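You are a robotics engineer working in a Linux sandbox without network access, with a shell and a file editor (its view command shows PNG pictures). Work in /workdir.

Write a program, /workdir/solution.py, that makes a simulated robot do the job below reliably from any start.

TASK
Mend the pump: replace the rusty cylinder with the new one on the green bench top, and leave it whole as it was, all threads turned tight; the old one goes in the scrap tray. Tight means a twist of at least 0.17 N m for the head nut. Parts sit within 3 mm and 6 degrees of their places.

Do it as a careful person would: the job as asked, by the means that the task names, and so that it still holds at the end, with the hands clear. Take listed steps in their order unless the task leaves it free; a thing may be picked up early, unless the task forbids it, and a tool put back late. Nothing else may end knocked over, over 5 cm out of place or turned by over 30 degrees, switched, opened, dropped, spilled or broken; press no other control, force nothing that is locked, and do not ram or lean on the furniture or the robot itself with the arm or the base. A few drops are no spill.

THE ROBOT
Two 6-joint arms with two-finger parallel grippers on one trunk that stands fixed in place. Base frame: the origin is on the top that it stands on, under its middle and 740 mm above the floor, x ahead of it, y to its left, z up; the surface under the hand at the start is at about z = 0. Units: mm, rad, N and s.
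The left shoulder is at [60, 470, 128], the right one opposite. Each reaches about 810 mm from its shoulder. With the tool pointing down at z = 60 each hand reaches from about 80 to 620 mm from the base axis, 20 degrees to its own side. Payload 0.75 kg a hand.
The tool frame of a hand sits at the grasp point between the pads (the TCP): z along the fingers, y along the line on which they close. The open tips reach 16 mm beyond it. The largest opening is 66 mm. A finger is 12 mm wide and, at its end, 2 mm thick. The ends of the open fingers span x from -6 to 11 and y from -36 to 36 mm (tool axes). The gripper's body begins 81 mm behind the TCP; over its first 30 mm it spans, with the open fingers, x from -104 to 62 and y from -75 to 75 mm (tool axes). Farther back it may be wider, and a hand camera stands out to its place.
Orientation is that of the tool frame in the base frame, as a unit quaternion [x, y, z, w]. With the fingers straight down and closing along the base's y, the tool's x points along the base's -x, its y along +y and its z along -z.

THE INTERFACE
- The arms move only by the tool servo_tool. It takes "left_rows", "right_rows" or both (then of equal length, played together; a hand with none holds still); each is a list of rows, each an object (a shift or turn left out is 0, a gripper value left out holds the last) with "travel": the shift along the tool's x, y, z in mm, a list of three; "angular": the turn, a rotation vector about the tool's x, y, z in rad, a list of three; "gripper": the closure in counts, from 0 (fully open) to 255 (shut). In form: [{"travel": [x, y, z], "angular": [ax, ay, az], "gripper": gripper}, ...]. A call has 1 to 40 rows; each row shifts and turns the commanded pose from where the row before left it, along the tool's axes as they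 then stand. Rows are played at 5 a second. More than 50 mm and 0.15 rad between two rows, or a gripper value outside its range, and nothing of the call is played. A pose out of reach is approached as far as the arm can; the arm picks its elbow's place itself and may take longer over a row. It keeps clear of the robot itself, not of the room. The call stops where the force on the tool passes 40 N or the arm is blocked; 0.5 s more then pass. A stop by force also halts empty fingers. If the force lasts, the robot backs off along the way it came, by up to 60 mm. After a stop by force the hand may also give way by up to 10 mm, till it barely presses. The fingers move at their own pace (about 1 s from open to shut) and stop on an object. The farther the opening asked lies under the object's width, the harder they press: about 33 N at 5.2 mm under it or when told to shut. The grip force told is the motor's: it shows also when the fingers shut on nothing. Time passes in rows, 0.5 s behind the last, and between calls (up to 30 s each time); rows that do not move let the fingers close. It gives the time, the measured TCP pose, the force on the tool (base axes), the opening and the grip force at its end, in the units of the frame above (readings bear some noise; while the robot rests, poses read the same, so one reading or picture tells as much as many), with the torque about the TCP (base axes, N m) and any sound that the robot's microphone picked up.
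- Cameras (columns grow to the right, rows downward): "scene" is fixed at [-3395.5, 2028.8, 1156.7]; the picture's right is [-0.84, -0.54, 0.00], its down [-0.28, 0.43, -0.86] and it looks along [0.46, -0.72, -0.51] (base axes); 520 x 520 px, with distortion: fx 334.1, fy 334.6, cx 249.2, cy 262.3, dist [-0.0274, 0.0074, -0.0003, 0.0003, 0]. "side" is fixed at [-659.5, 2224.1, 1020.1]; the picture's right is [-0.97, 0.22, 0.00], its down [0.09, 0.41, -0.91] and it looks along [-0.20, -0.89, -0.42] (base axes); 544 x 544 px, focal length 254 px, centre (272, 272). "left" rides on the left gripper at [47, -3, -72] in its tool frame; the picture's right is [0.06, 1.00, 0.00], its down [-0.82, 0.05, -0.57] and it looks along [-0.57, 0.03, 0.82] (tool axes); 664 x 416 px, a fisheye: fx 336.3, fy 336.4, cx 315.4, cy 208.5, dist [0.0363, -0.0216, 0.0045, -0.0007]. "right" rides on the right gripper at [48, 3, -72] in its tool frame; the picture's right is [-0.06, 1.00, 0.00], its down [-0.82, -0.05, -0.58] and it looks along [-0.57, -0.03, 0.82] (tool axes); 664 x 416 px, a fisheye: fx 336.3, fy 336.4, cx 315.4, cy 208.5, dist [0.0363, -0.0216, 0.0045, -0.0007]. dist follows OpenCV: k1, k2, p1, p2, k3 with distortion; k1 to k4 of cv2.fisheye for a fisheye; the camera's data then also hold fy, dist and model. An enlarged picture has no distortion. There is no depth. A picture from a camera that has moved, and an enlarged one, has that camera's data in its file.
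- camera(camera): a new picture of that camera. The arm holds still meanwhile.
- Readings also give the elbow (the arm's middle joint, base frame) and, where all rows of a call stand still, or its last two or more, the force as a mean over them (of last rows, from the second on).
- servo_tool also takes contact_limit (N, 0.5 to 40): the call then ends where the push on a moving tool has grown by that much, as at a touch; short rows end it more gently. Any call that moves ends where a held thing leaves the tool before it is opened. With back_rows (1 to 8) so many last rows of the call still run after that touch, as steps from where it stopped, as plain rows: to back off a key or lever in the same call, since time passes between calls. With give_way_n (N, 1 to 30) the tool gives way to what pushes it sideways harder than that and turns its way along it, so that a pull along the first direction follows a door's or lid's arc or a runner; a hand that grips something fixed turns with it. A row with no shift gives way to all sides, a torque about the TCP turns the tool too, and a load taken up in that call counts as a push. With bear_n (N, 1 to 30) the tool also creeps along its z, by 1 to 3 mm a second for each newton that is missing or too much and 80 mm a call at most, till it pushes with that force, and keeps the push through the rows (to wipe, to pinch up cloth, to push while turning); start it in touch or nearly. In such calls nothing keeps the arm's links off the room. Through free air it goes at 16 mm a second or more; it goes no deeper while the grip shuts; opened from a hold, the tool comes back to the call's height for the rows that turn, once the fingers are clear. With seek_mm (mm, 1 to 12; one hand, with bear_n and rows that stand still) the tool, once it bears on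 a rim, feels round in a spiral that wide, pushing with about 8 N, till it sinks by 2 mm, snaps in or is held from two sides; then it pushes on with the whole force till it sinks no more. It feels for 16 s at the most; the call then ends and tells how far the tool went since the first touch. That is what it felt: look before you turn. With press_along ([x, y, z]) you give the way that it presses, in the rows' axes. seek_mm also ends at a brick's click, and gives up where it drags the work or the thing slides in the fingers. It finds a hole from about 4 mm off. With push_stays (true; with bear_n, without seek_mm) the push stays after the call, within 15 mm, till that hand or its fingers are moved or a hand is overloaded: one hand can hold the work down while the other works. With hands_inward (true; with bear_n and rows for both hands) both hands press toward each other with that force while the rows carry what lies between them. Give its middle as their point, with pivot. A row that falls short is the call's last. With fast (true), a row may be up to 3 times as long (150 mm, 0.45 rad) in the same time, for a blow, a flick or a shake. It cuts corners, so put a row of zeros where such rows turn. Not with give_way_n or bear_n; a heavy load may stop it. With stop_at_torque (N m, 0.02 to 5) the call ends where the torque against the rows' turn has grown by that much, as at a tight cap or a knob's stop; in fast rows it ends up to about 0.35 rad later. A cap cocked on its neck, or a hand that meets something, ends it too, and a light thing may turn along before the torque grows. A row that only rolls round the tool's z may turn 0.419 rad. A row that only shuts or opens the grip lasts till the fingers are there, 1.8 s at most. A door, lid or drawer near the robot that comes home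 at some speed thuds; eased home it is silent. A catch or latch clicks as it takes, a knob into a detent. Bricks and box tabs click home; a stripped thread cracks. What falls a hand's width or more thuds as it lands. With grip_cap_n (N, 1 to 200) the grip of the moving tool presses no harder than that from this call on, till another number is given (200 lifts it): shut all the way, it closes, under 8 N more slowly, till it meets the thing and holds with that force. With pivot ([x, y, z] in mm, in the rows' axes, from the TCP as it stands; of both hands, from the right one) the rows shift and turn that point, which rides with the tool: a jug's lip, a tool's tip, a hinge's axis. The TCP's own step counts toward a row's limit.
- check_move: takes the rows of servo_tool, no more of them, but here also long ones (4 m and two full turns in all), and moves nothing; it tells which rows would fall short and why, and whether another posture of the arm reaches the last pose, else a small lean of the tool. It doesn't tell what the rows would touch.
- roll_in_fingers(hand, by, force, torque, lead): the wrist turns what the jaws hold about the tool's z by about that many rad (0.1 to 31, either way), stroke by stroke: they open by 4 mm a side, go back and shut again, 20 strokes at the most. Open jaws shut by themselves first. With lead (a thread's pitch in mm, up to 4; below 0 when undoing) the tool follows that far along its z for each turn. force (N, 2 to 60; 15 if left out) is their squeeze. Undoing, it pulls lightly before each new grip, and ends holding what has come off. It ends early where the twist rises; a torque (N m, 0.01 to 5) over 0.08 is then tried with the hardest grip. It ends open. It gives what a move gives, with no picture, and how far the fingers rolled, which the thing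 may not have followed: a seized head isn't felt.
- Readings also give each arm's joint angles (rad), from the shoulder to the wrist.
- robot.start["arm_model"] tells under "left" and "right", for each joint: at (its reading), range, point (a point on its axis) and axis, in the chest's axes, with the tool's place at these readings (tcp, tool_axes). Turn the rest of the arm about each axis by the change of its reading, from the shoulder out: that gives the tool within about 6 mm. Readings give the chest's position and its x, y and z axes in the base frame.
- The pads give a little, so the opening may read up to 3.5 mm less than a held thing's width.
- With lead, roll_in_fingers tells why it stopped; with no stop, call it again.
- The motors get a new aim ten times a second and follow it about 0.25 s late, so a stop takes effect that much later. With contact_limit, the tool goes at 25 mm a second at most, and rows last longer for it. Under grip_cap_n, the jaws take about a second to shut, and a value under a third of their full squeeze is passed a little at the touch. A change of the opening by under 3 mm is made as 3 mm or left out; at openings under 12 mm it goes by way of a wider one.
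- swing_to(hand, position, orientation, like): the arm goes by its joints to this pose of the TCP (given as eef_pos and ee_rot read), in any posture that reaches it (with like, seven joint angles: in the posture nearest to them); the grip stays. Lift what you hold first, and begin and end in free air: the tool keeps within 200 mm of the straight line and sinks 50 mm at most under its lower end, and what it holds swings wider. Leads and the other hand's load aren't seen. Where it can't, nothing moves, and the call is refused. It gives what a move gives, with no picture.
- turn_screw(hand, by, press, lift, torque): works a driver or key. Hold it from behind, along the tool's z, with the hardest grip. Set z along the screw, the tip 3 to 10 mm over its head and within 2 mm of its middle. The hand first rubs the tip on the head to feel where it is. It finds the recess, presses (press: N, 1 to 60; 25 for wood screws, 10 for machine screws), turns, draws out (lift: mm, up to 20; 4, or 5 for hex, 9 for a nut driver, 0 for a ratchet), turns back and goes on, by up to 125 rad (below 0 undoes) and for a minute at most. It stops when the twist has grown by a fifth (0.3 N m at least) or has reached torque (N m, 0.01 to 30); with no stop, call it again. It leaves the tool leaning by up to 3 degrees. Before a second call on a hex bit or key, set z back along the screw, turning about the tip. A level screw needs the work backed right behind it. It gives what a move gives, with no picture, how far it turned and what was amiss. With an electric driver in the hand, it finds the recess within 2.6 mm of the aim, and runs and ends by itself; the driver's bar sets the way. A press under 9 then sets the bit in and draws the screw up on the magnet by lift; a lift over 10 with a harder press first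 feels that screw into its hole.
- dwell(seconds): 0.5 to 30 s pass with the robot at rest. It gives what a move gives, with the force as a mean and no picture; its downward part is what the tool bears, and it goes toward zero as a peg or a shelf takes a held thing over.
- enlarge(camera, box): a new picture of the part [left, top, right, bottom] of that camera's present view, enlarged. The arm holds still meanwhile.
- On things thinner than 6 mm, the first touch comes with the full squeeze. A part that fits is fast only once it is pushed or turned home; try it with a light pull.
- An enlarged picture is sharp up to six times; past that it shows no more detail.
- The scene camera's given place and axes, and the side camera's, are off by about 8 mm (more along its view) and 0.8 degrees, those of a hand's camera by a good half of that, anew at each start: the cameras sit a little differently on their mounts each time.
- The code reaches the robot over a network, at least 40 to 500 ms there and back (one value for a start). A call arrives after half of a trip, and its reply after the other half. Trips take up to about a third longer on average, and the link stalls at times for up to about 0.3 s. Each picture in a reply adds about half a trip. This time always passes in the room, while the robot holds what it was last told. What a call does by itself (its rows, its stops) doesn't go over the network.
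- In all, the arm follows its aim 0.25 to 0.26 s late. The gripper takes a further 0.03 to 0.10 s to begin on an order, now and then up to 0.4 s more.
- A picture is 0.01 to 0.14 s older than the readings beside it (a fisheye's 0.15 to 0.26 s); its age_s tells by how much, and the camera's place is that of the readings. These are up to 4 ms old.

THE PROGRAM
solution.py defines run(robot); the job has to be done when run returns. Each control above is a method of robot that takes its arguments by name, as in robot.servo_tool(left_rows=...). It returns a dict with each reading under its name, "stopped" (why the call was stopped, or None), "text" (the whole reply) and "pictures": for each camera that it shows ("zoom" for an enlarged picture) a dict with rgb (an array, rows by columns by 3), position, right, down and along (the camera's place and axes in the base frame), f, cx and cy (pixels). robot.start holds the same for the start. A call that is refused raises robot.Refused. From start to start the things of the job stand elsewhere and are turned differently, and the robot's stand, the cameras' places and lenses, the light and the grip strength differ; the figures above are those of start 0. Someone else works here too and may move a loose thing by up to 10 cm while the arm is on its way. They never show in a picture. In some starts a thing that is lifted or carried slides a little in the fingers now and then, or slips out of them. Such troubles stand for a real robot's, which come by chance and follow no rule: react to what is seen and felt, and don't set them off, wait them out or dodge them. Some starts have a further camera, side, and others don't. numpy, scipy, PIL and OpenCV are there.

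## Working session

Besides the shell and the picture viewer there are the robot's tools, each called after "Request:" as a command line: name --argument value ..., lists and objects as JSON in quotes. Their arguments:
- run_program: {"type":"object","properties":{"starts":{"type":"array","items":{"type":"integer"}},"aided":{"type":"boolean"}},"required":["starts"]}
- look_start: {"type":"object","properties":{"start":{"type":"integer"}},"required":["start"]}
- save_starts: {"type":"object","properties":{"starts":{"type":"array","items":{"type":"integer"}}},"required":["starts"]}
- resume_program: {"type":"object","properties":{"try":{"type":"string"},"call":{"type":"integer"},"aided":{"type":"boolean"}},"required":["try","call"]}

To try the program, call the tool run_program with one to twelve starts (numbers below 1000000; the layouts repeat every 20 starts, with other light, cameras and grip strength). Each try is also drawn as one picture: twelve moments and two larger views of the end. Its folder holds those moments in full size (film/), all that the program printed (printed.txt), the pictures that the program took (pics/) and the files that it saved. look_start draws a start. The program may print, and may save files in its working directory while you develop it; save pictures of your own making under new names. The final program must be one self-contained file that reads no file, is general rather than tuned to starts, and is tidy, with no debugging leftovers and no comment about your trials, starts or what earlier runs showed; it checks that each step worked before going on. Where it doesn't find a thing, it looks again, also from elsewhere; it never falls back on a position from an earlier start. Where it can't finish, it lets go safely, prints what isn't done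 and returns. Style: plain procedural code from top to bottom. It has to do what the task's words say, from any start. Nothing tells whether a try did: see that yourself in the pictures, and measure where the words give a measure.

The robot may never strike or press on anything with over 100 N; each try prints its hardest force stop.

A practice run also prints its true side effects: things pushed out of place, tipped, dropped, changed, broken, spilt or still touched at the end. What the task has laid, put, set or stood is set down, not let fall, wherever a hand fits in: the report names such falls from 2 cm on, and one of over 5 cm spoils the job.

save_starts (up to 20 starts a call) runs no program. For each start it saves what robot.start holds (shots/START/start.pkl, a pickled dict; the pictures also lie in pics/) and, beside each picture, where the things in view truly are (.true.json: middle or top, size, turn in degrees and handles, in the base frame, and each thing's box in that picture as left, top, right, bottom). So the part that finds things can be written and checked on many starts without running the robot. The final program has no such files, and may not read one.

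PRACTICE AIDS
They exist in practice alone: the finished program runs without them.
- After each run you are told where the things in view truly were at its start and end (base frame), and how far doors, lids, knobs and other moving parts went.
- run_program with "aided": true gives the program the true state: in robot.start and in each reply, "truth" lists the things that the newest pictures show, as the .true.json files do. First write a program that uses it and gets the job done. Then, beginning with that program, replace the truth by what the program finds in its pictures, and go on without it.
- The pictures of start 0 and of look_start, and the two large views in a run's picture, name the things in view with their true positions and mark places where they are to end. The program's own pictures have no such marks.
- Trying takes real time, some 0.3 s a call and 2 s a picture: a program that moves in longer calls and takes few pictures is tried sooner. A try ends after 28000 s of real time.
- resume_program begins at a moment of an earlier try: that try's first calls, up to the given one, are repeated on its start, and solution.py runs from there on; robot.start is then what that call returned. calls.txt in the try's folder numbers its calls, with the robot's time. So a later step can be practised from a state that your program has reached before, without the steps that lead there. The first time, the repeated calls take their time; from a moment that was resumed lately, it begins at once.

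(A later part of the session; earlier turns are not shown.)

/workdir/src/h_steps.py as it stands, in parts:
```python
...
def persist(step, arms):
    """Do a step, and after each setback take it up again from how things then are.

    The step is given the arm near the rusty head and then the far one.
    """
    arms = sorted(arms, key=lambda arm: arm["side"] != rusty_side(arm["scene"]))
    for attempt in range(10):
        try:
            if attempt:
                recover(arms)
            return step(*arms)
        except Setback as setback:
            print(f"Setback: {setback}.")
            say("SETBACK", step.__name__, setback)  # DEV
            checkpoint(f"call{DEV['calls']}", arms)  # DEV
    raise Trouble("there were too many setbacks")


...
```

```bash
cd /workdir; grep -vE "truth|locate" runs/073_start416/dev.txt | cut -c1-190 | awk '/grab gasket/{f=1} f' | grep -v "guess.* 0\.[0-4][0-9] 0\." | head -150
```

```text
[149 p35] grab gasket 57.8
[152 p36]    grip left 0.90 175 gasket [-0.5  0.   0.2] [-0.1 -0.1 -0.1] at [  0.7  96.4 207.8] 0.3
[153 p36]   ! servo_tool stopped in row 7 (left hand): the held thing left the tool; the commanded pose is now the measured one ['heard: thud']
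[153 p36] SETBACK strip_head the gasket slipped out of the fingers
[153 p36] CHECKPOINT call153
[166 p40]   guess cover 4 0.76 0.39 [ -7. 295.  29.] 165
[176 p43] closely cover 3 0.76 0.37 [ -7. 294.  28.] 165
[176 p43]    found left 
[188 p47]   guess gasket 4 0.83 0.50 [ 59. 174.  43.] 52
[197 p50] closely gasket 3 0.83 0.54 [ 59. 174.  42.] 52
[197 p50]    found left 
[206 p52] close in plate [ 0.1 -1.3  3.8] [-0.5  0.1 -0. ]
[207 p52] grab plate 55.1
[210 p53]    grip left 0.90 107 plate [-0.3  0.  -0.6] [ 1.  -0.2  0. ] at [ -0.8  94.  205.4] 1.1
[211 p53]   ! servo_tool stopped in row 10 (left hand): the held thing left the tool; the commanded pose is now the measured one []
[211 p53] SETBACK strip_head the plate slipped out of the fingers
[211 p53] CHECKPOINT call211
[224 p57]   guess plate 4 0.73 0.47 [ 22. 233.  34.] 11
[233 p60] closely plate 3 0.81 0.54 [ 22. 233.  34.] 11
[233 p60]    found left 
[242 p63]    spot left 0.32 66 valve [0. 0. 0.] [0. 0. 0.] at [ 21.3 233.3  29.9]
[254 p67]   guess valve 4 0.52 0.27 [ 38. 255.  18.] 73
[263 p70] closely valve 3 0.63 0.22 [ 39. 256.  13.] 92
[263 p70]    found left 
[264 p70] CHECKPOINT strip_head
[274 p72] close in cylinder [-0.2  0.7  2.5] [-0.1  0.1  0.2]
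[275 p72] grab cylinder 54.7
[278 p73]    grip left 0.87 94 cylinder [ 0.4 -0.  -0.4] [0.1 0.4 0. ] at [  0.2  93.9 204.9] 0.4
[280 p74]    spot left 0.98 63 tray [-0.1  1.   0.7] [-0.  0.  0.] at [  4.  284.5   0.7]
[281 p75]    grip left 0.90 97 cylinder [-0.3 -0.   0.1] [ 0.  -0.2 -0. ] at [  4.8 282.8  96.5] 1.1
[283 p75]    press [ 1.7 -5.5  2.4] [-1.5 -0.6 -0. ] F [4.8, -6.7, 14.9] slack [-2  9  7 -2 12  0] open 54.7
[287 p76]    spot left 0.21 23 cylinder [0. 0. 0.] [0. 0. 0.] at [  6.4 278.1   6.9]
[287 p76] SETBACK scrap_cylinder the cylinder is not where it was
[287 p76] CHECKPOINT call287
[302 p80]   guess cylinder 4 0.79 0.43 [  7. 274.  63.] 6
[312 p83] closely cylinder 3 0.69 0.35 [  7. 274.  63.] 174
[312 p83]    found left 
[315 p83] set right cylinder left width 54.6 pick -10.0 set -8.0 tilt 6.0 to 0.0 [110. 355.   0.] fails 0.0
[317 p84]    spot left 0.95 132 cylinder [-0.2 -0.2  0.2] [-0.1 -0.1 -0.1] at [  5.7 271.5  38.5]
[319 p85]    spot left 0.95 133 cylinder [-0.2 -0.1  0.1] [ 0.1  0.1 -0.2] at [  5.4 271.4  38.6]
[322 p85] close in cylinder [ 0.4  0.1 -0.7] [0.  0.  0.1]
[323 p85] grab cylinder 54.4
[326 p86]    grip left 0.87 137 cylinder [0.2 0.1 0.3] [-0.1  0.1 -0. ] at [  8.8 273.2  68.3] 5.9
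[328 p87]    grip left 0.91 143 cylinder [-0.1  0.   0. ] [-0.  -0.1 -0. ] at [105.4 355.8  35. ] 1.0
[330 p87]    press [ 0.4 -0.8 -0.5] [-0.1 -0.1 -0. ] F [1.3, -0.3, 6.4] slack [-1  3  3  0 -4 -2] open 54.4
[334 p88]    spot left 0.95 103 cylinder [ 0.1 -0.2  0.2] [ 0.  0. -0.] at [110.1 353.7   0.4]
[340 p89]    spot left 0.94 102 cylinder [0.3 0.3 0. ] [-0.  0.  0.] at [110.4 354.    0.4]
[342 p90]    spot left 0.93 100 cylinder [-0.4 -0.2 -0.2] [ 0.  0. -0.] at [109.9 353.8   0.2]
[346 p90] close in cylinder [-2.   0.1  0.3] [ 0.2  0.1 -0.1]
[347 p90] grab cylinder 54.1
[350 p91]    grip left 0.88 95 cylinder [ 0.1  0.1 -0.3] [-0.2  0.2  0. ] at [109.1 354.6  28.4] 0.7
[352 p92]    spot left 0.97 71 tray [-2.  -0.5  0.5] [-0.   0.   0.1] at [  2.  284.    1.2]
[353 p93]    grip left 0.95 103 cylinder [-0. -0. -0.] [-0.  -0.1 -0. ] at [  3.8 286.   93.4] 0.6
[355 p93]    press [ 4.5 -5.9  4. ] [-1.7 -0.7  0.4] F [3.9, -2.0, 24.2] slack [ 7 11 11 -2 11  1] open 53.4
[359 p94]    spot left 0.24 26 cylinder [0. 0. 0.] [0. 0. 0.] at [  6.8 276.    8. ]
[359 p94] SETBACK scrap_cylinder the cylinder is not where it was
[359 p94] CHECKPOINT call359
[375 p98]   guess cylinder 4 0.76 0.41 [  9. 274.  63.] 179
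[384 p101] closely cylinder 3 0.86 0.45 [  9. 274.  63.] 179
[384 p101]    found left 
[390 p102]    spot left 0.92 99 cylinder [ 0.5 -0.2 -1.2] [ 0.   0.1 -0. ] at [  9.2 273.7  36.8]
[392 p103]    spot left 0.94 101 cylinder [0.  0.3 0.3] [ 0.   0.2 -0. ] at [  9.2 274.   37.1]
[397 p103] close in cylinder [-0.4  2.1 -0.5] [ 0.2 -0.1  0. ]
[398 p103] grab cylinder 54.4
[401 p104]    grip left 0.89 96 cylinder [ 1.2 -0.4 -1.3] [ 0.8  1.3 -0. ] at [  8.1 276.4  68.3] 1.9
[403 p105]    spot left 0.95 69 tray [-1.6  0.1 -0.3] [ 0.  -0.  -0.1] at [  0.4 284.1   0.9]
[404 p106]    grip left 0.94 101 cylinder [ 0.1 -0.2 -0.1] [ 0.3  0.  -0. ] at [  1.  283.8  94.5] 0.1
[406 p106]   ! servo_tool stopped in row 13 (left hand): the force on the tool passed its limit at 42 N (the readings are from after the stop); the commanded pose is now the measured one []
[406 p106] SETBACK scrap_cylinder stopped in row 13 (left hand): the force on the tool passed its limit at 42 N (the readings are from after the stop); the commanded pose is now the measured
[406 p106] CHECKPOINT call406
[409 p107]    grip left 0.24 24 cylinder [0. 0. 0.] [0. 0. 0.] at [  3.8 279.4  40.9] 2.2
[411 p108]    grip left 0.27 27 cylinder [0. 0. 0.] [0. 0. 0.] at [ 52.5 416.9 276.6] 2.2
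[414 p109]    grip left 0.25 25 cylinder [0. 0. 0.] [0. 0. 0.] at [ 63.7 417.2  35.2] 0.2
[416 p109]    press [-1.3 -0.8 -3.8] [0.3 0.2 0. ] F [0.2, 0.1, -6.9] slack [ -8  -7  -1   2   3 -10] open 53.4
[417 p109]    press [-1.8 -0.4 -6.2] [ 0.5  0.2 -0. ] F [2.8, -1.2, -5.8] slack [-11  -5   0   7  -3 -15] open 53.4
[418 p109]    press [-0.7 -0.1 -8.2] [ 0.3  0.2 -0. ] F [3.3, -3.8, -6.2] slack [-4 -3  2  3 -6 -5] open 53.4
[419 p109]    press [ -1.2   0.2 -12.4] [ 0.3  0.4 -0.1] F [0.1, 1.0, -7.7] slack [-4 -3  1  2 -7 -4] open 53.4
[423 p110]    spot left 0.33 36 cylinder [0. 0. 0.] [0. 0. 0.] at [ 63.9 415.2 -11.7]
[423 p110] SETBACK scrap_cylinder the cylinder is not where it was
[423 p110] CHECKPOINT call423
[436 p114]   guess cylinder 4 0.76 0.44 [ 63. 414.  26.] 179
[445 p117] closely cylinder 3 0.90 0.51 [ 64. 414.  25.] 0
[445 p117]    found left 
[451 p118]    spot left 0.94 102 cylinder [-0.4  0.7  0.1] [ 0.  0. -0.] at [ 63.2 414.9   0.3]
[453 p119]    spot left 0.94 102 cylinder [-0.2 -0.4  0.1] [ 0.  0. -0.] at [ 63.  414.6   0.4]
[458 p119] close in cylinder [-0.1 -0.3 -0.8] [-0.1 -0.   0.3]
[459 p119] grab cylinder 54.7
[462 p120]    grip left 0.87 94 cylinder [-0.3  0.1 -0.2] [-0.2  0.1  0. ] at [ 62.6 413.4  30.2] 0.2
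[463 p120]   ! servo_tool stopped in row 10 (left hand): the held thing left the tool; the commanded pose is now the measured one []
[463 p120] SETBACK scrap_cylinder the cylinder slipped out of the fingers
[463 p120] CHECKPOINT call463
[476 p124]   guess cylinder 4 0.80 0.39 [ 56. 405.  29.] 90
[485 p127] closely cylinder 3 0.76 0.43 [ 56. 405.  27.] 90
[485 p127]    found left 
[488 p127] set right cylinder left width 54.6 pick -52.0 set -38.0 tilt 90.0 to 0.0 [110. 475.   0.] fails 0.0
[490 p128]    spot left 0.93 150 cylinder [-0.3  0.6  0.2] [0.  0.3 0.4] at [ 45.6 382.8  27.7]
[492 p129]    spot left 0.81 123 cylinder [-0.4  0.3  0.6] [0.9 3.  0.1] at [ 45.2 383.   28.3]
[495 p129] close in cylinder [ 0.4  0.1 -0.9] [-0.1  0.3  0.1]
[496 p129] grab cylinder 54.4
[499 p130]    grip left 0.76 98 cylinder [0.2 0.1 0.6] [-0.3  0.3 -0.2] at [ 67.8 428.5  72.7] 89.9
[501 p131]    grip left 0.89 116 cylinder [ 0.1 -0.  -0.1] [0.1 0.  0.1] at [108.6 476.9  33.5] 0.5
[503 p131]    press [-2.   0.3  0.4] [ 0.5  0.4 -0.1] F [-3.6, -0.1, 3.6] slack [ -5   4   0  -3 -15   4] open 54.4
[507 p132]    spot left 0.98 106 cylinder [ 0.9 -0.   0.6] [-0. -0. -0.] at [108.6 474.    0.8]
[513 p133]    spot left 0.94 101 cylinder [-0.7  0.2 -0.2] [0. 0. 0.] at [107.9 474.2   0.6]
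[515 p134]    spot left 0.95 103 cylinder [-0.2 -0.1 -0.3] [0.1 0.1 0. ] at [107.7 474.1   0.3]
[520 p134] close in cylinder [-0.8  0.2 -1. ] [-0.  -0.1  0.2]
[521 p134] grab cylinder 53.7
[524 p135]    grip left 0.89 96 cylinder [ 0.3  0.1 -0. ] [-0.1  0.2  0. ] at [106.4 476.7  30.1] 0.4
[526 p136]    spot left 0.94 66 tray [ 0.8 -0.8  1. ] [ 0.  -0.   0.1] at [  1.1 283.3   1.9]
[527 p137]    grip left 0.91 98 cylinder [-0.1  0.1 -0.1] [-0.1  0.   0. ] at [  0.8 282.3  94. ] 0.9
[529 p137]    press [ 2.4 -2.1  6. ] [-1.5 -0.8  0.2] F [0.1, 6.2, 20.3] slack [ 3 27  1  2  1 -1] open 54.1
[533 p138]    spot left 0.17 18 cylinder [0. 0. 0.] [0. 0. 0.] at [  4.  280.5  10. ]
[533 p138] SETBACK scrap_cylinder the cylinder is not where it was
[533 p138] CHECKPOINT call533
[549 p142]   guess cylinder 4 0.73 0.37 [  5. 280.  60.] 17
[559 p145] closely cylinder 3 0.82 0.42 [  5. 280.  60.] 163
[559 p145]    found left 
[562 p145] set right cylinder left width 54.6 pick -11.0 set -8.0 tilt 17.0 to 0.0 [110. 355.   0.] fails 0.0
[564 p146]    spot left 0.93 128 cylinder [-0.  -0.2 -0. ] [ 0.2 -0.  -0.1] at [ -0.6 284.3  35.6]
[566 p147]    spot left 0.86 118 cylinder [-0.  -0.3  0.2] [-0.1 -0.2  0.1] at [ -0.7 284.   35.9]
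[569 p147] close in cylinder [-0.3  0.2 -0.5] [-0.1  0.1 -0.2]
[570 p147] grab cylinder 54.7
[573 p148]    grip left 0.91 143 cylinder [-0.3  0.1  0.6] [-0.1 -0.1 -0. ] at [  3.6 282.6  66. ] 17.1
[575 p149]    grip left 0.91 144 cylinder [ 0.1 -0.   1.8] [-0.  -0.4 -0. ] at [107.8 354.5  31.7] 0.7
[577 p149]    press [ 0.3 -0.   0.2] [-0.  -0.2 -0. ] F [-1.1, 0.0, 2.2] slack [ 0  6  2  3 -5 -2] open 54.4
[581 p150]    spot left 0.97 105 cylinder [0.1 0.  0.3] [ 0.  0. -0.] at [110.4 355.1   0.5]
[587 p151]    spot left 0.95 103 cylinder [ 0.   0.3 -0.4] [0. 0. 0.] at [110.4 355.4   0.1]
[589 p152]    spot left 0.91 98 cylinder [-0.2 -0.2  0.2] [ 0.  0. -0.] at [110.2 355.1   0.2]
[592 p152] close in cylinder [-1.3  0.7 -0.3] [-0.   0.1  0.2]
[593 p152] grab cylinder 54.4
[596 p153]    grip left 0.86 93 cylinder [0.2 0.1 0.1] [-0.1  0.1  0. ] at [110.4 356.3  29.6] 0.3
[598 p154]    spot left 0.94 72 tray [-3.4 -0.2 -0.7] [ 0.  -0.   0.3] at [ -2.2 283.1   1.2]
[599 p155]    grip left 0.93 100 cylinder [-0.  -0.1 -0.1] [ 0. -0. -0.] at [  1.3 283.   93.8] 0.4
[601 p155]    press [ 3.8 -4.   4.9] [-1.4 -0.7  0.3] F [5.3, -1.9, 22.7] slack [ 6 16  9  0  2  1] open 55.1
[605 p156]    spot left 0.27 29 cylinder [0. 0. 0.] [0. 0. 0.] at [  2.1 278.    8.9]
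[605 p156] SETBACK scrap_cylinder the cylinder is not where it was
[605 p156] CHECKPOINT call605
[620 p160]   guess cylinder 4 0.81 0.44 [  2. 277.  60.] 17
[629 p163] closely cylinder 3 0.79 0.41 [  2. 277.  60.] 17
[629 p163]    found left 
[632 p163] set right cylinder left width 54.6 pick -11.0 set -8.0 tilt 17.0 to 0.0 [125. 340.   0.] fails 0.0
[634 p164]    spot left 0.95 126 cylinder [-0.2  0.1 -0.2] [ 0.1  0.2 -0.3] at [ -3.3 282.5  35.5]
[636 p165]    spot left 0.90 122 cylinder [-0.  -0.6 -0.2] [0.2 0.  0.3] at [ -3.4 281.9  35.3]
[641 p165] close in cylinder [-1.   0.6  0.4] [0.2 0.2 0.1]
[642 p165] grab cylinder 53.4
[645 p166]    grip left 0.87 138 cylinder [ 0.2  0.  -0.1] [-0.   0.1  0. ] at [  0.5 280.4  66.7] 17.1
[647 p167]    grip left 0.90 142 cylinder [-0.1 -0.   0.1] [-0. -0. -0.] at [121.  338.   34.8] 0.8
[649 p167]    press [-0.1  1.1 -0.3] [ 0.1 -0.1  0.2] F [-2.1, 1.8, -0.3] slack [ 1  6 -1  4 -5 -5] open 53.4
[653 p168]    spot left 0.96 104 cylinder [ 1.  -0.4  0.5] [-0.  0. -0.] at [125.6 340.    0.7]
[659 p169]    spot left 0.93 100 cylinder [-0.6  0.8 -0.3] [ 0. -0. -0.] at [125.  340.8   0.4]
```

View /workdir/runs/073_start416/film.png

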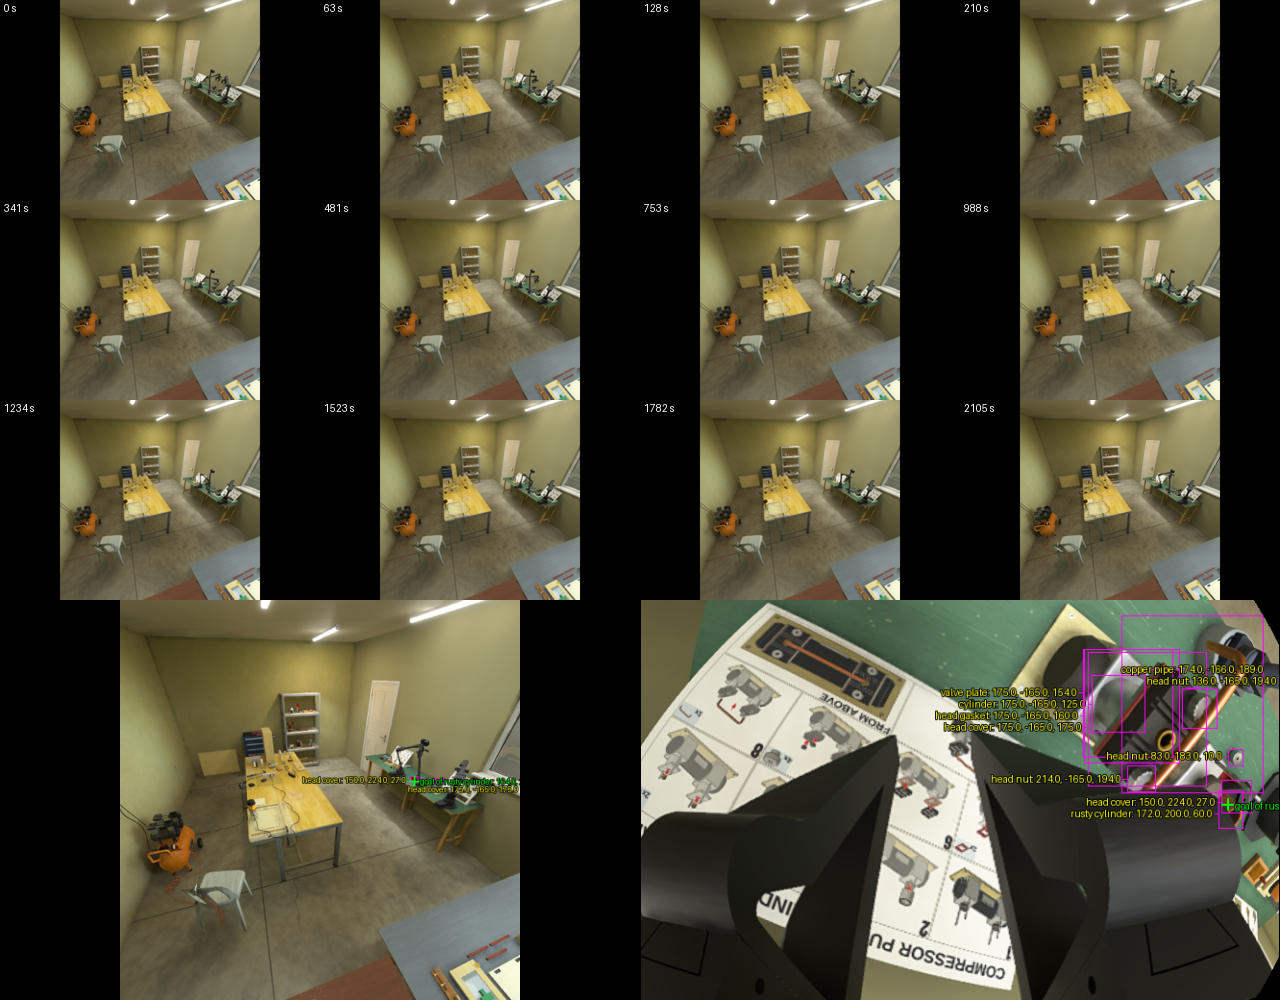

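```bash
cd /workdir; for d in runs/0[3-7]*; do f=$d/printed.txt; [ -f $f ] || continue; if grep -qE "mended|Stopped" $f; then n=$(grep -c Setback $f); if [ $n -gt 0 ]; then echo "$(basename $d) $(grep -E 'Setback|Stopped|mended' $f | sed 's/Setback: //; s/ out of the fingers//; s/ (the readings.*//; s/the //g' | cut -c1-50 | uniq -c | awk '{$1=($1>1?$1"x":""); printf "%s|",$0}')"; else echo CLEAN; fi; fi; done > /tmp/all.txt; grep -c CLEAN /tmp/all.txt; grep -v CLEAN /tmp/all.txt | cut -c1-230; grep -h "  pull" runs/0[4-7]*/dev.txt | sed 's/.*pull \[ *//; s/\].*//' | awk '{print $3}' | sort -n | tr '\n' ' '
```

```text
52
037_start102  a pose is out of reach.| The pump is mended.|
037_start103  cylinder is not where it was.| The pump is mended.|
038_start104  plate slipped.|10x a nut does not draw down.| Stopped: there were too many setbacks. Not done: f|
038_start106  nut is not where it was.| The pump is mended.|
038_start107  plate slipped.| plate is not where it was.| plate slipped.| gasket is not gripped.| The pump is mended.|
039_start104  nut slipped.|2x gasket slipped.|10x nut lies where no hand gets at it.| Stopped: there were too many setbacks. Not done: f|
039_start111  nut slipped.| The pump is mended.|
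040_start114  cylinder slipped.| The pump is mended.|
040_start115  gasket slipped.|2x cylinder slipped.| gasket is not where it was.| The pump is mended.|
041_start119  nut slipped.| The pump is mended.|
043_start120  nut is not where it was.| The pump is mended.|
043_start121  plate slipped.|2x plate is not where it was.| The pump is mended.|
043_start122  a pose is out of reach.| a nut does not draw down.| The pump is mended.|
044_start125  nut is not where it was.| The pump is mended.|
048_start129  nut slipped.| nut is not where it was.| The pump is mended.|
048_start133  gasket slipped.| The pump is mended.|
049_start134  gasket slipped.| gasket does not sit right.| The pump is mended.|
050_start201  plate slipped.| nut is not where it was.| The pump is mended.|
050_start202  pipe slipped.| The pump is mended.|
050_start204  cylinder is not where it was.| The pump is mended.|
050_start205  stopped in row 1 (left hand): held thing left tool| The pump is mended.|
051_start206  pipe slipped.|2x gasket slipped.| plate slipped.| gasket slipped.| The pump is mended.|
051_start210  gasket slipped.| cover slipped.| cover is not where it was.| The pump is mended.|
052_start212  cylinder slipped.| cylinder is not where it was.| The pump is mended.|
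052_start213  plate slipped.| valve is not where it was.|2x valve lies where no hand gets at it.| valve is not where it was.|3x stopped in row 5 (left hand): force on tool passed| stopped in row 4 (left hand): arm was blocked (for
052_start214  plate slipped.| The pump is mended.|
052_start218  nut is not where it was.| The pump is mended.|
054_start121  pipe does not sit right.| The pump is mended.|
054_start213  cylinder slipped.| cylinder is not where it was.| The pump is mended.|
059_start320  gasket slipped.| stopped in row 8 (left hand): force on tool passed| stopped in row 7 (left hand): force on tool passed| stopped in row 11 (left hand): force on tool passe| stopped in row 7 (left hand): force on tool
059_start321  stopped in row 12 (left hand): force on tool passe| The pump is mended.|
059_start322  a pose is out of reach.| nut is not where it was.| The pump is mended.|
059_start326  plate is not where it was.| The pump is mended.|
059_start333  nut is not where it was.| The pump is mended.|
070_start414  a nut does not draw down.| stopped in row 4 (left hand): held thing left tool| stopped in row 6 (left hand): held thing left tool| nut is not gripped.|6x nut lies where no hand gets at it.| Stopped: there were too ma
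073_start414  plate is not where it was.|16x plate lies where no hand gets at it.| Stopped: there were too many setbacks. Not done: b|
073_start416  gasket slipped.| plate slipped.|2x cylinder is not where it was.| stopped in row 13 (left hand): force on tool passe| cylinder is not where it was.| cylinder slipped.|5x cylinder is not where it was.| Stopped: there 
073_start417  pipe does not sit right.| pipe is not where it was.| The pump is mended.|
073_start501  gasket slipped.| The pump is mended.|
073_start505  a nut does not stand on its stud.| cylinder is not where it was.| plate slipped.|9x plate lies where no hand gets at it.| Stopped: there were too many setbacks. Not done: b|
073_start506  cylinder is not where it was.| cylinder slipped.| The pump is mended.|
2.1 2.4 2.7 2.7 3.1 3.3 3.6 3.6 3.6 3.6 3.6 3.6 3.6 3.6 3.7 3.8 3.8 3.8 3.9 3.9 3.9 4.2 4.2 4.2 4.2 4.2 4.2 4.2 4.2 4.2 4.2 4.2 4.2 4.2 4.2 4.2 4.2 4.3 4.5 4.5 4.5 4.6 4.8 4.8 4.8 4.8 4.8 4.8 4.8 4.8 4.8 4.8 4.8 4.8 4.9 4.9 4.9 5. 5. 5.1 5.1 5.1 5.1 5.1 5.1 5.1 5.1 5.1 5.1 5.2 5.2 5.2 5.3 5.4 5.4 5.4 5.4 5.4 5.5 5.5 5.5 5.6 5.7 5.7 5.7 5.7 5.7 5.8 5.8 5.8 6. 6. 6. 6. 6.2 6.2 6.3 6.3 6.3 6.3 6.3 6.6 6.8 6.9 6.9 6.9 6.9 6.9 
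```

```bash
cd /workdir; grep -vE "truth|locate" runs/073_start417/dev.txt | cut -c1-170 | awk '/CHECKPOINT fit_nuts/{f=1} f' | head -60;  grep -h "spot.* valve" runs/0[3-7]*/dev.txt | awk '{print $5}' | sort -n | uniq -c | awk '{printf "%s:%s ",$2,$1}'
```

```text
[502 p100] CHECKPOINT fit_nuts
[505 p101]    spot right 0.93 77 pipe [ 3.8 -0.1 -0.2] [-0.1  0.  -0.1] at [  2.7 -95.6 208.4]
[507 p102]    spot right 0.89 72 pipe [0.7 0.1 0.3] [-0.   0.1  0. ] at [  3.5 -95.5 208.7]
[509 p102] close in pipe [0.6 0.9 0.1] [-0.1 -0.  -0.2]
[510 p102] grab pipe 8.4
[513 p103]    grip right 0.88 59 pipe [-0.8 -0.1 -0.7] [-0.7  1.6  0.4] at [  3.4 -94.4 256. ] 1.8
[520 p105]    grip left 0.69 173 pipe [ 4.  -0.3 -2.1] [ 2.5 -1.5 -1. ] at [  1.   -4.1 253.7] 2.7
[524 p107]    grip left 0.66 166 pipe [-0.3  0.3  0.7] [ 1.3 -0.3 -0.3] at [ -0.4  -1.8 243.4] 1.4
[527 p107]   above [0.6 0.1 0.6] [ 0.1  0.  -0.1]
[528 p107]    press [ 0.8  0.7 -0.6] [ 0.2  0.  -0.1] F [1.7, 6.3, 2.6] slack [ 1 -1  3 -1  2  0] open 8.4
[531 p109]    grip left 0.73 155 pipe [-0.3 -0.6 -0.2] [-2.1  1.3  0.4] at [  1.7   0.8 232.6] 2.4
[536 p111]    grip left 0.67 169 pipe [ 0.7 -0.4 -0.1] [-0.2 -0.   0.1] at [  1.7  -1.  255. ] 0.3
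[540 p113]    grip left 0.71 178 pipe [-0.6 -0.5  0.2] [0.2 0.4 0. ] at [ -0.7   0.3 241.9] 0.4
[543 p113]   above [0.8 0.6 1. ] [ 0.3 -0.   0. ]
[544 p113]    press [0.8 0.6 0. ] [ 0.1 -0.  -0. ] F [0.5, 2.2, 1.9] slack [ 1 -2  6 -1 -2  1] open 8.4
[547 p115]    grip left 0.67 142 pipe [ 0.2  1.3 -0.7] [ 0.9 -0.6 -0.3] at [ -0.2   0.  233.6] 1.3
[548 p115]    press [ 5.3 -0.2 -3.3] [ 0.9 -0.8  0. ] F [2.6, 1.0, 1.9] slack [ 7  6 17  7 -6  8] open 6.1
[554 p117]    spot left 0.61 148 pipe [ 5.8  2.6 -1.4] [-0.2 -0.  -0.6] at [  6.1   2.4 222.6]
[554 p117] SETBACK fit_pipe the pipe does not sit right
[554 p117] CHECKPOINT call554
[568 p121]   guess pipe 4 0.77 0.53 [  8.  -1. 224.] 10
[577 p124] closely pipe 3 0.71 0.46 [  8.  -0. 224.] 11
[577 p124]    found left 
[607 p124] set right pipe right width 7.7 pick -23.0 set -22.0 tilt 11.0 to 8.0 [  0. -95. 209.] fails 32.0
[609 p125]    spot right 0.60 36 pipe [ 5.3 -0.1 -0.1] [-0.2 -4.   0.5] at [ 13.4  -0.5 224.3]
[611 p126]    spot right 0.87 54 pipe [-5.1 -0.8 -0.7] [ 0.6  2.2 -0.2] at [  8.3  -1.4 223.6]
[616 p126] close in pipe [-0.8  0.6 -1.1] [-0.3  0.1  0.3]
[617 p126] grab pipe 6.7
[620 p127]    grip right 0.76 31 pipe [ 1.5  0.1 -3.9] [ 0.7 -1.1 -0.1] at [  8.9  -3.8 258.4] 8.9
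[622 p128]    grip right 0.73 30 pipe [-0.7  0.  -0.1] [-0.  -0.4  0.1] at [ -1.8 -94.8 245.4] 8.1
[624 p128]    press [-0.7 -0.1 13.6] [ 1.9 -0.7  0.3] F [-3.9, 0.4, 19.2] slack [-3 26 13  5 -4  3] open 6.7
[628 p129]    spot right 0.39 20 pipe [0. 0. 0.] [0. 0. 0.] at [ -1.  -95.6 222.9]
[628 p129] SETBACK fit_pipe the pipe is not where it was
[628 p129] CHECKPOINT call628
[641 p133]   guess pipe 4 0.70 0.58 [  3. -95. 210.] 1
[650 p136] closely pipe 3 0.74 0.58 [  3. -95. 210.] 0
[650 p136]    found right 
[653 p137]    spot right 0.88 74 pipe [ 4.5 -0.1 -0.9] [-0.2  0.  -0. ] at [  7.  -94.7 209. ]
[655 p138]    spot right 0.90 71 pipe [-3.7  0.2 -0.1] [-0.1  0.1  0. ] at [  3.3 -94.6 208.8]
[657 p138] close in pipe [ 0.1 -0.3 -0.5] [ 0.1 -0.2 -0. ]
[658 p138] grab pipe 8.6
[661 p139]    grip right 0.90 56 pipe [-0.7 -0.  -0.5] [-0.1  1.4  0.1] at [  4.8 -95.3 253.5] 1.5
[668 p141]    grip left 0.68 172 pipe [ 1.9  0.2 -1.3] [ 0.2 -0.9 -0.4] at [ -0.   -0.1 253.1] 0.9
[672 p143]    grip left 0.65 164 pipe [-0.7 -0.5  0.4] [ 1.  -0.1 -0.3] at [  0.4   0.5 243.1] 1.3
[675 p143]   above [-0.  -1.  -2.4] [-0.3  0.3 -0. ]
[676 p143]    press [ 1.1 -0.2 -0.1] [-0.1 -0.  -0.2] F [2.7, 7.5, 3.8] slack [ 1 -2  7  2 -6 -2] open 8.7
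[679 p145]    grip left 0.69 148 pipe [ 0.1  0.2 -0.1] [-0.3 -0.4 -0. ] at [  1.2  -0.5 233. ] 0.4
[680 p145]    press [-0.1 -0.3  0.3] [ 1.6 -0.3 -0.1] F [0.7, 2.6, 6.6] slack [ 0 21  5 -1  4 -1] open 8.7
[686 p147]    spot left 0.62 153 pipe [0.3 0.  0.7] [-0.1  0.  -0.3] at [  0.6  -0.2 224.7]
[686 p147] CHECKPOINT fit_pipe
0.32:1 0.35:1 0.40:1 0.41:1 0.46:1 0.50:1 0.53:2 0.59:1 0.62:1 0.63:1 0.65:1 0.67:2 0.71:2 0.72:4 0.73:1 0.74:2 0.75:3 0.76:4 0.78:3 0.79:5 0.81:10 0.82:19 0.83:15 0.85:39 0.86:28 0.88:46 0.89:29 0.90:32 0.92:25 0.93:20 0.94:11 0.96:4 0.97:7 0.98:1 0.99:1 1.00:19 
```

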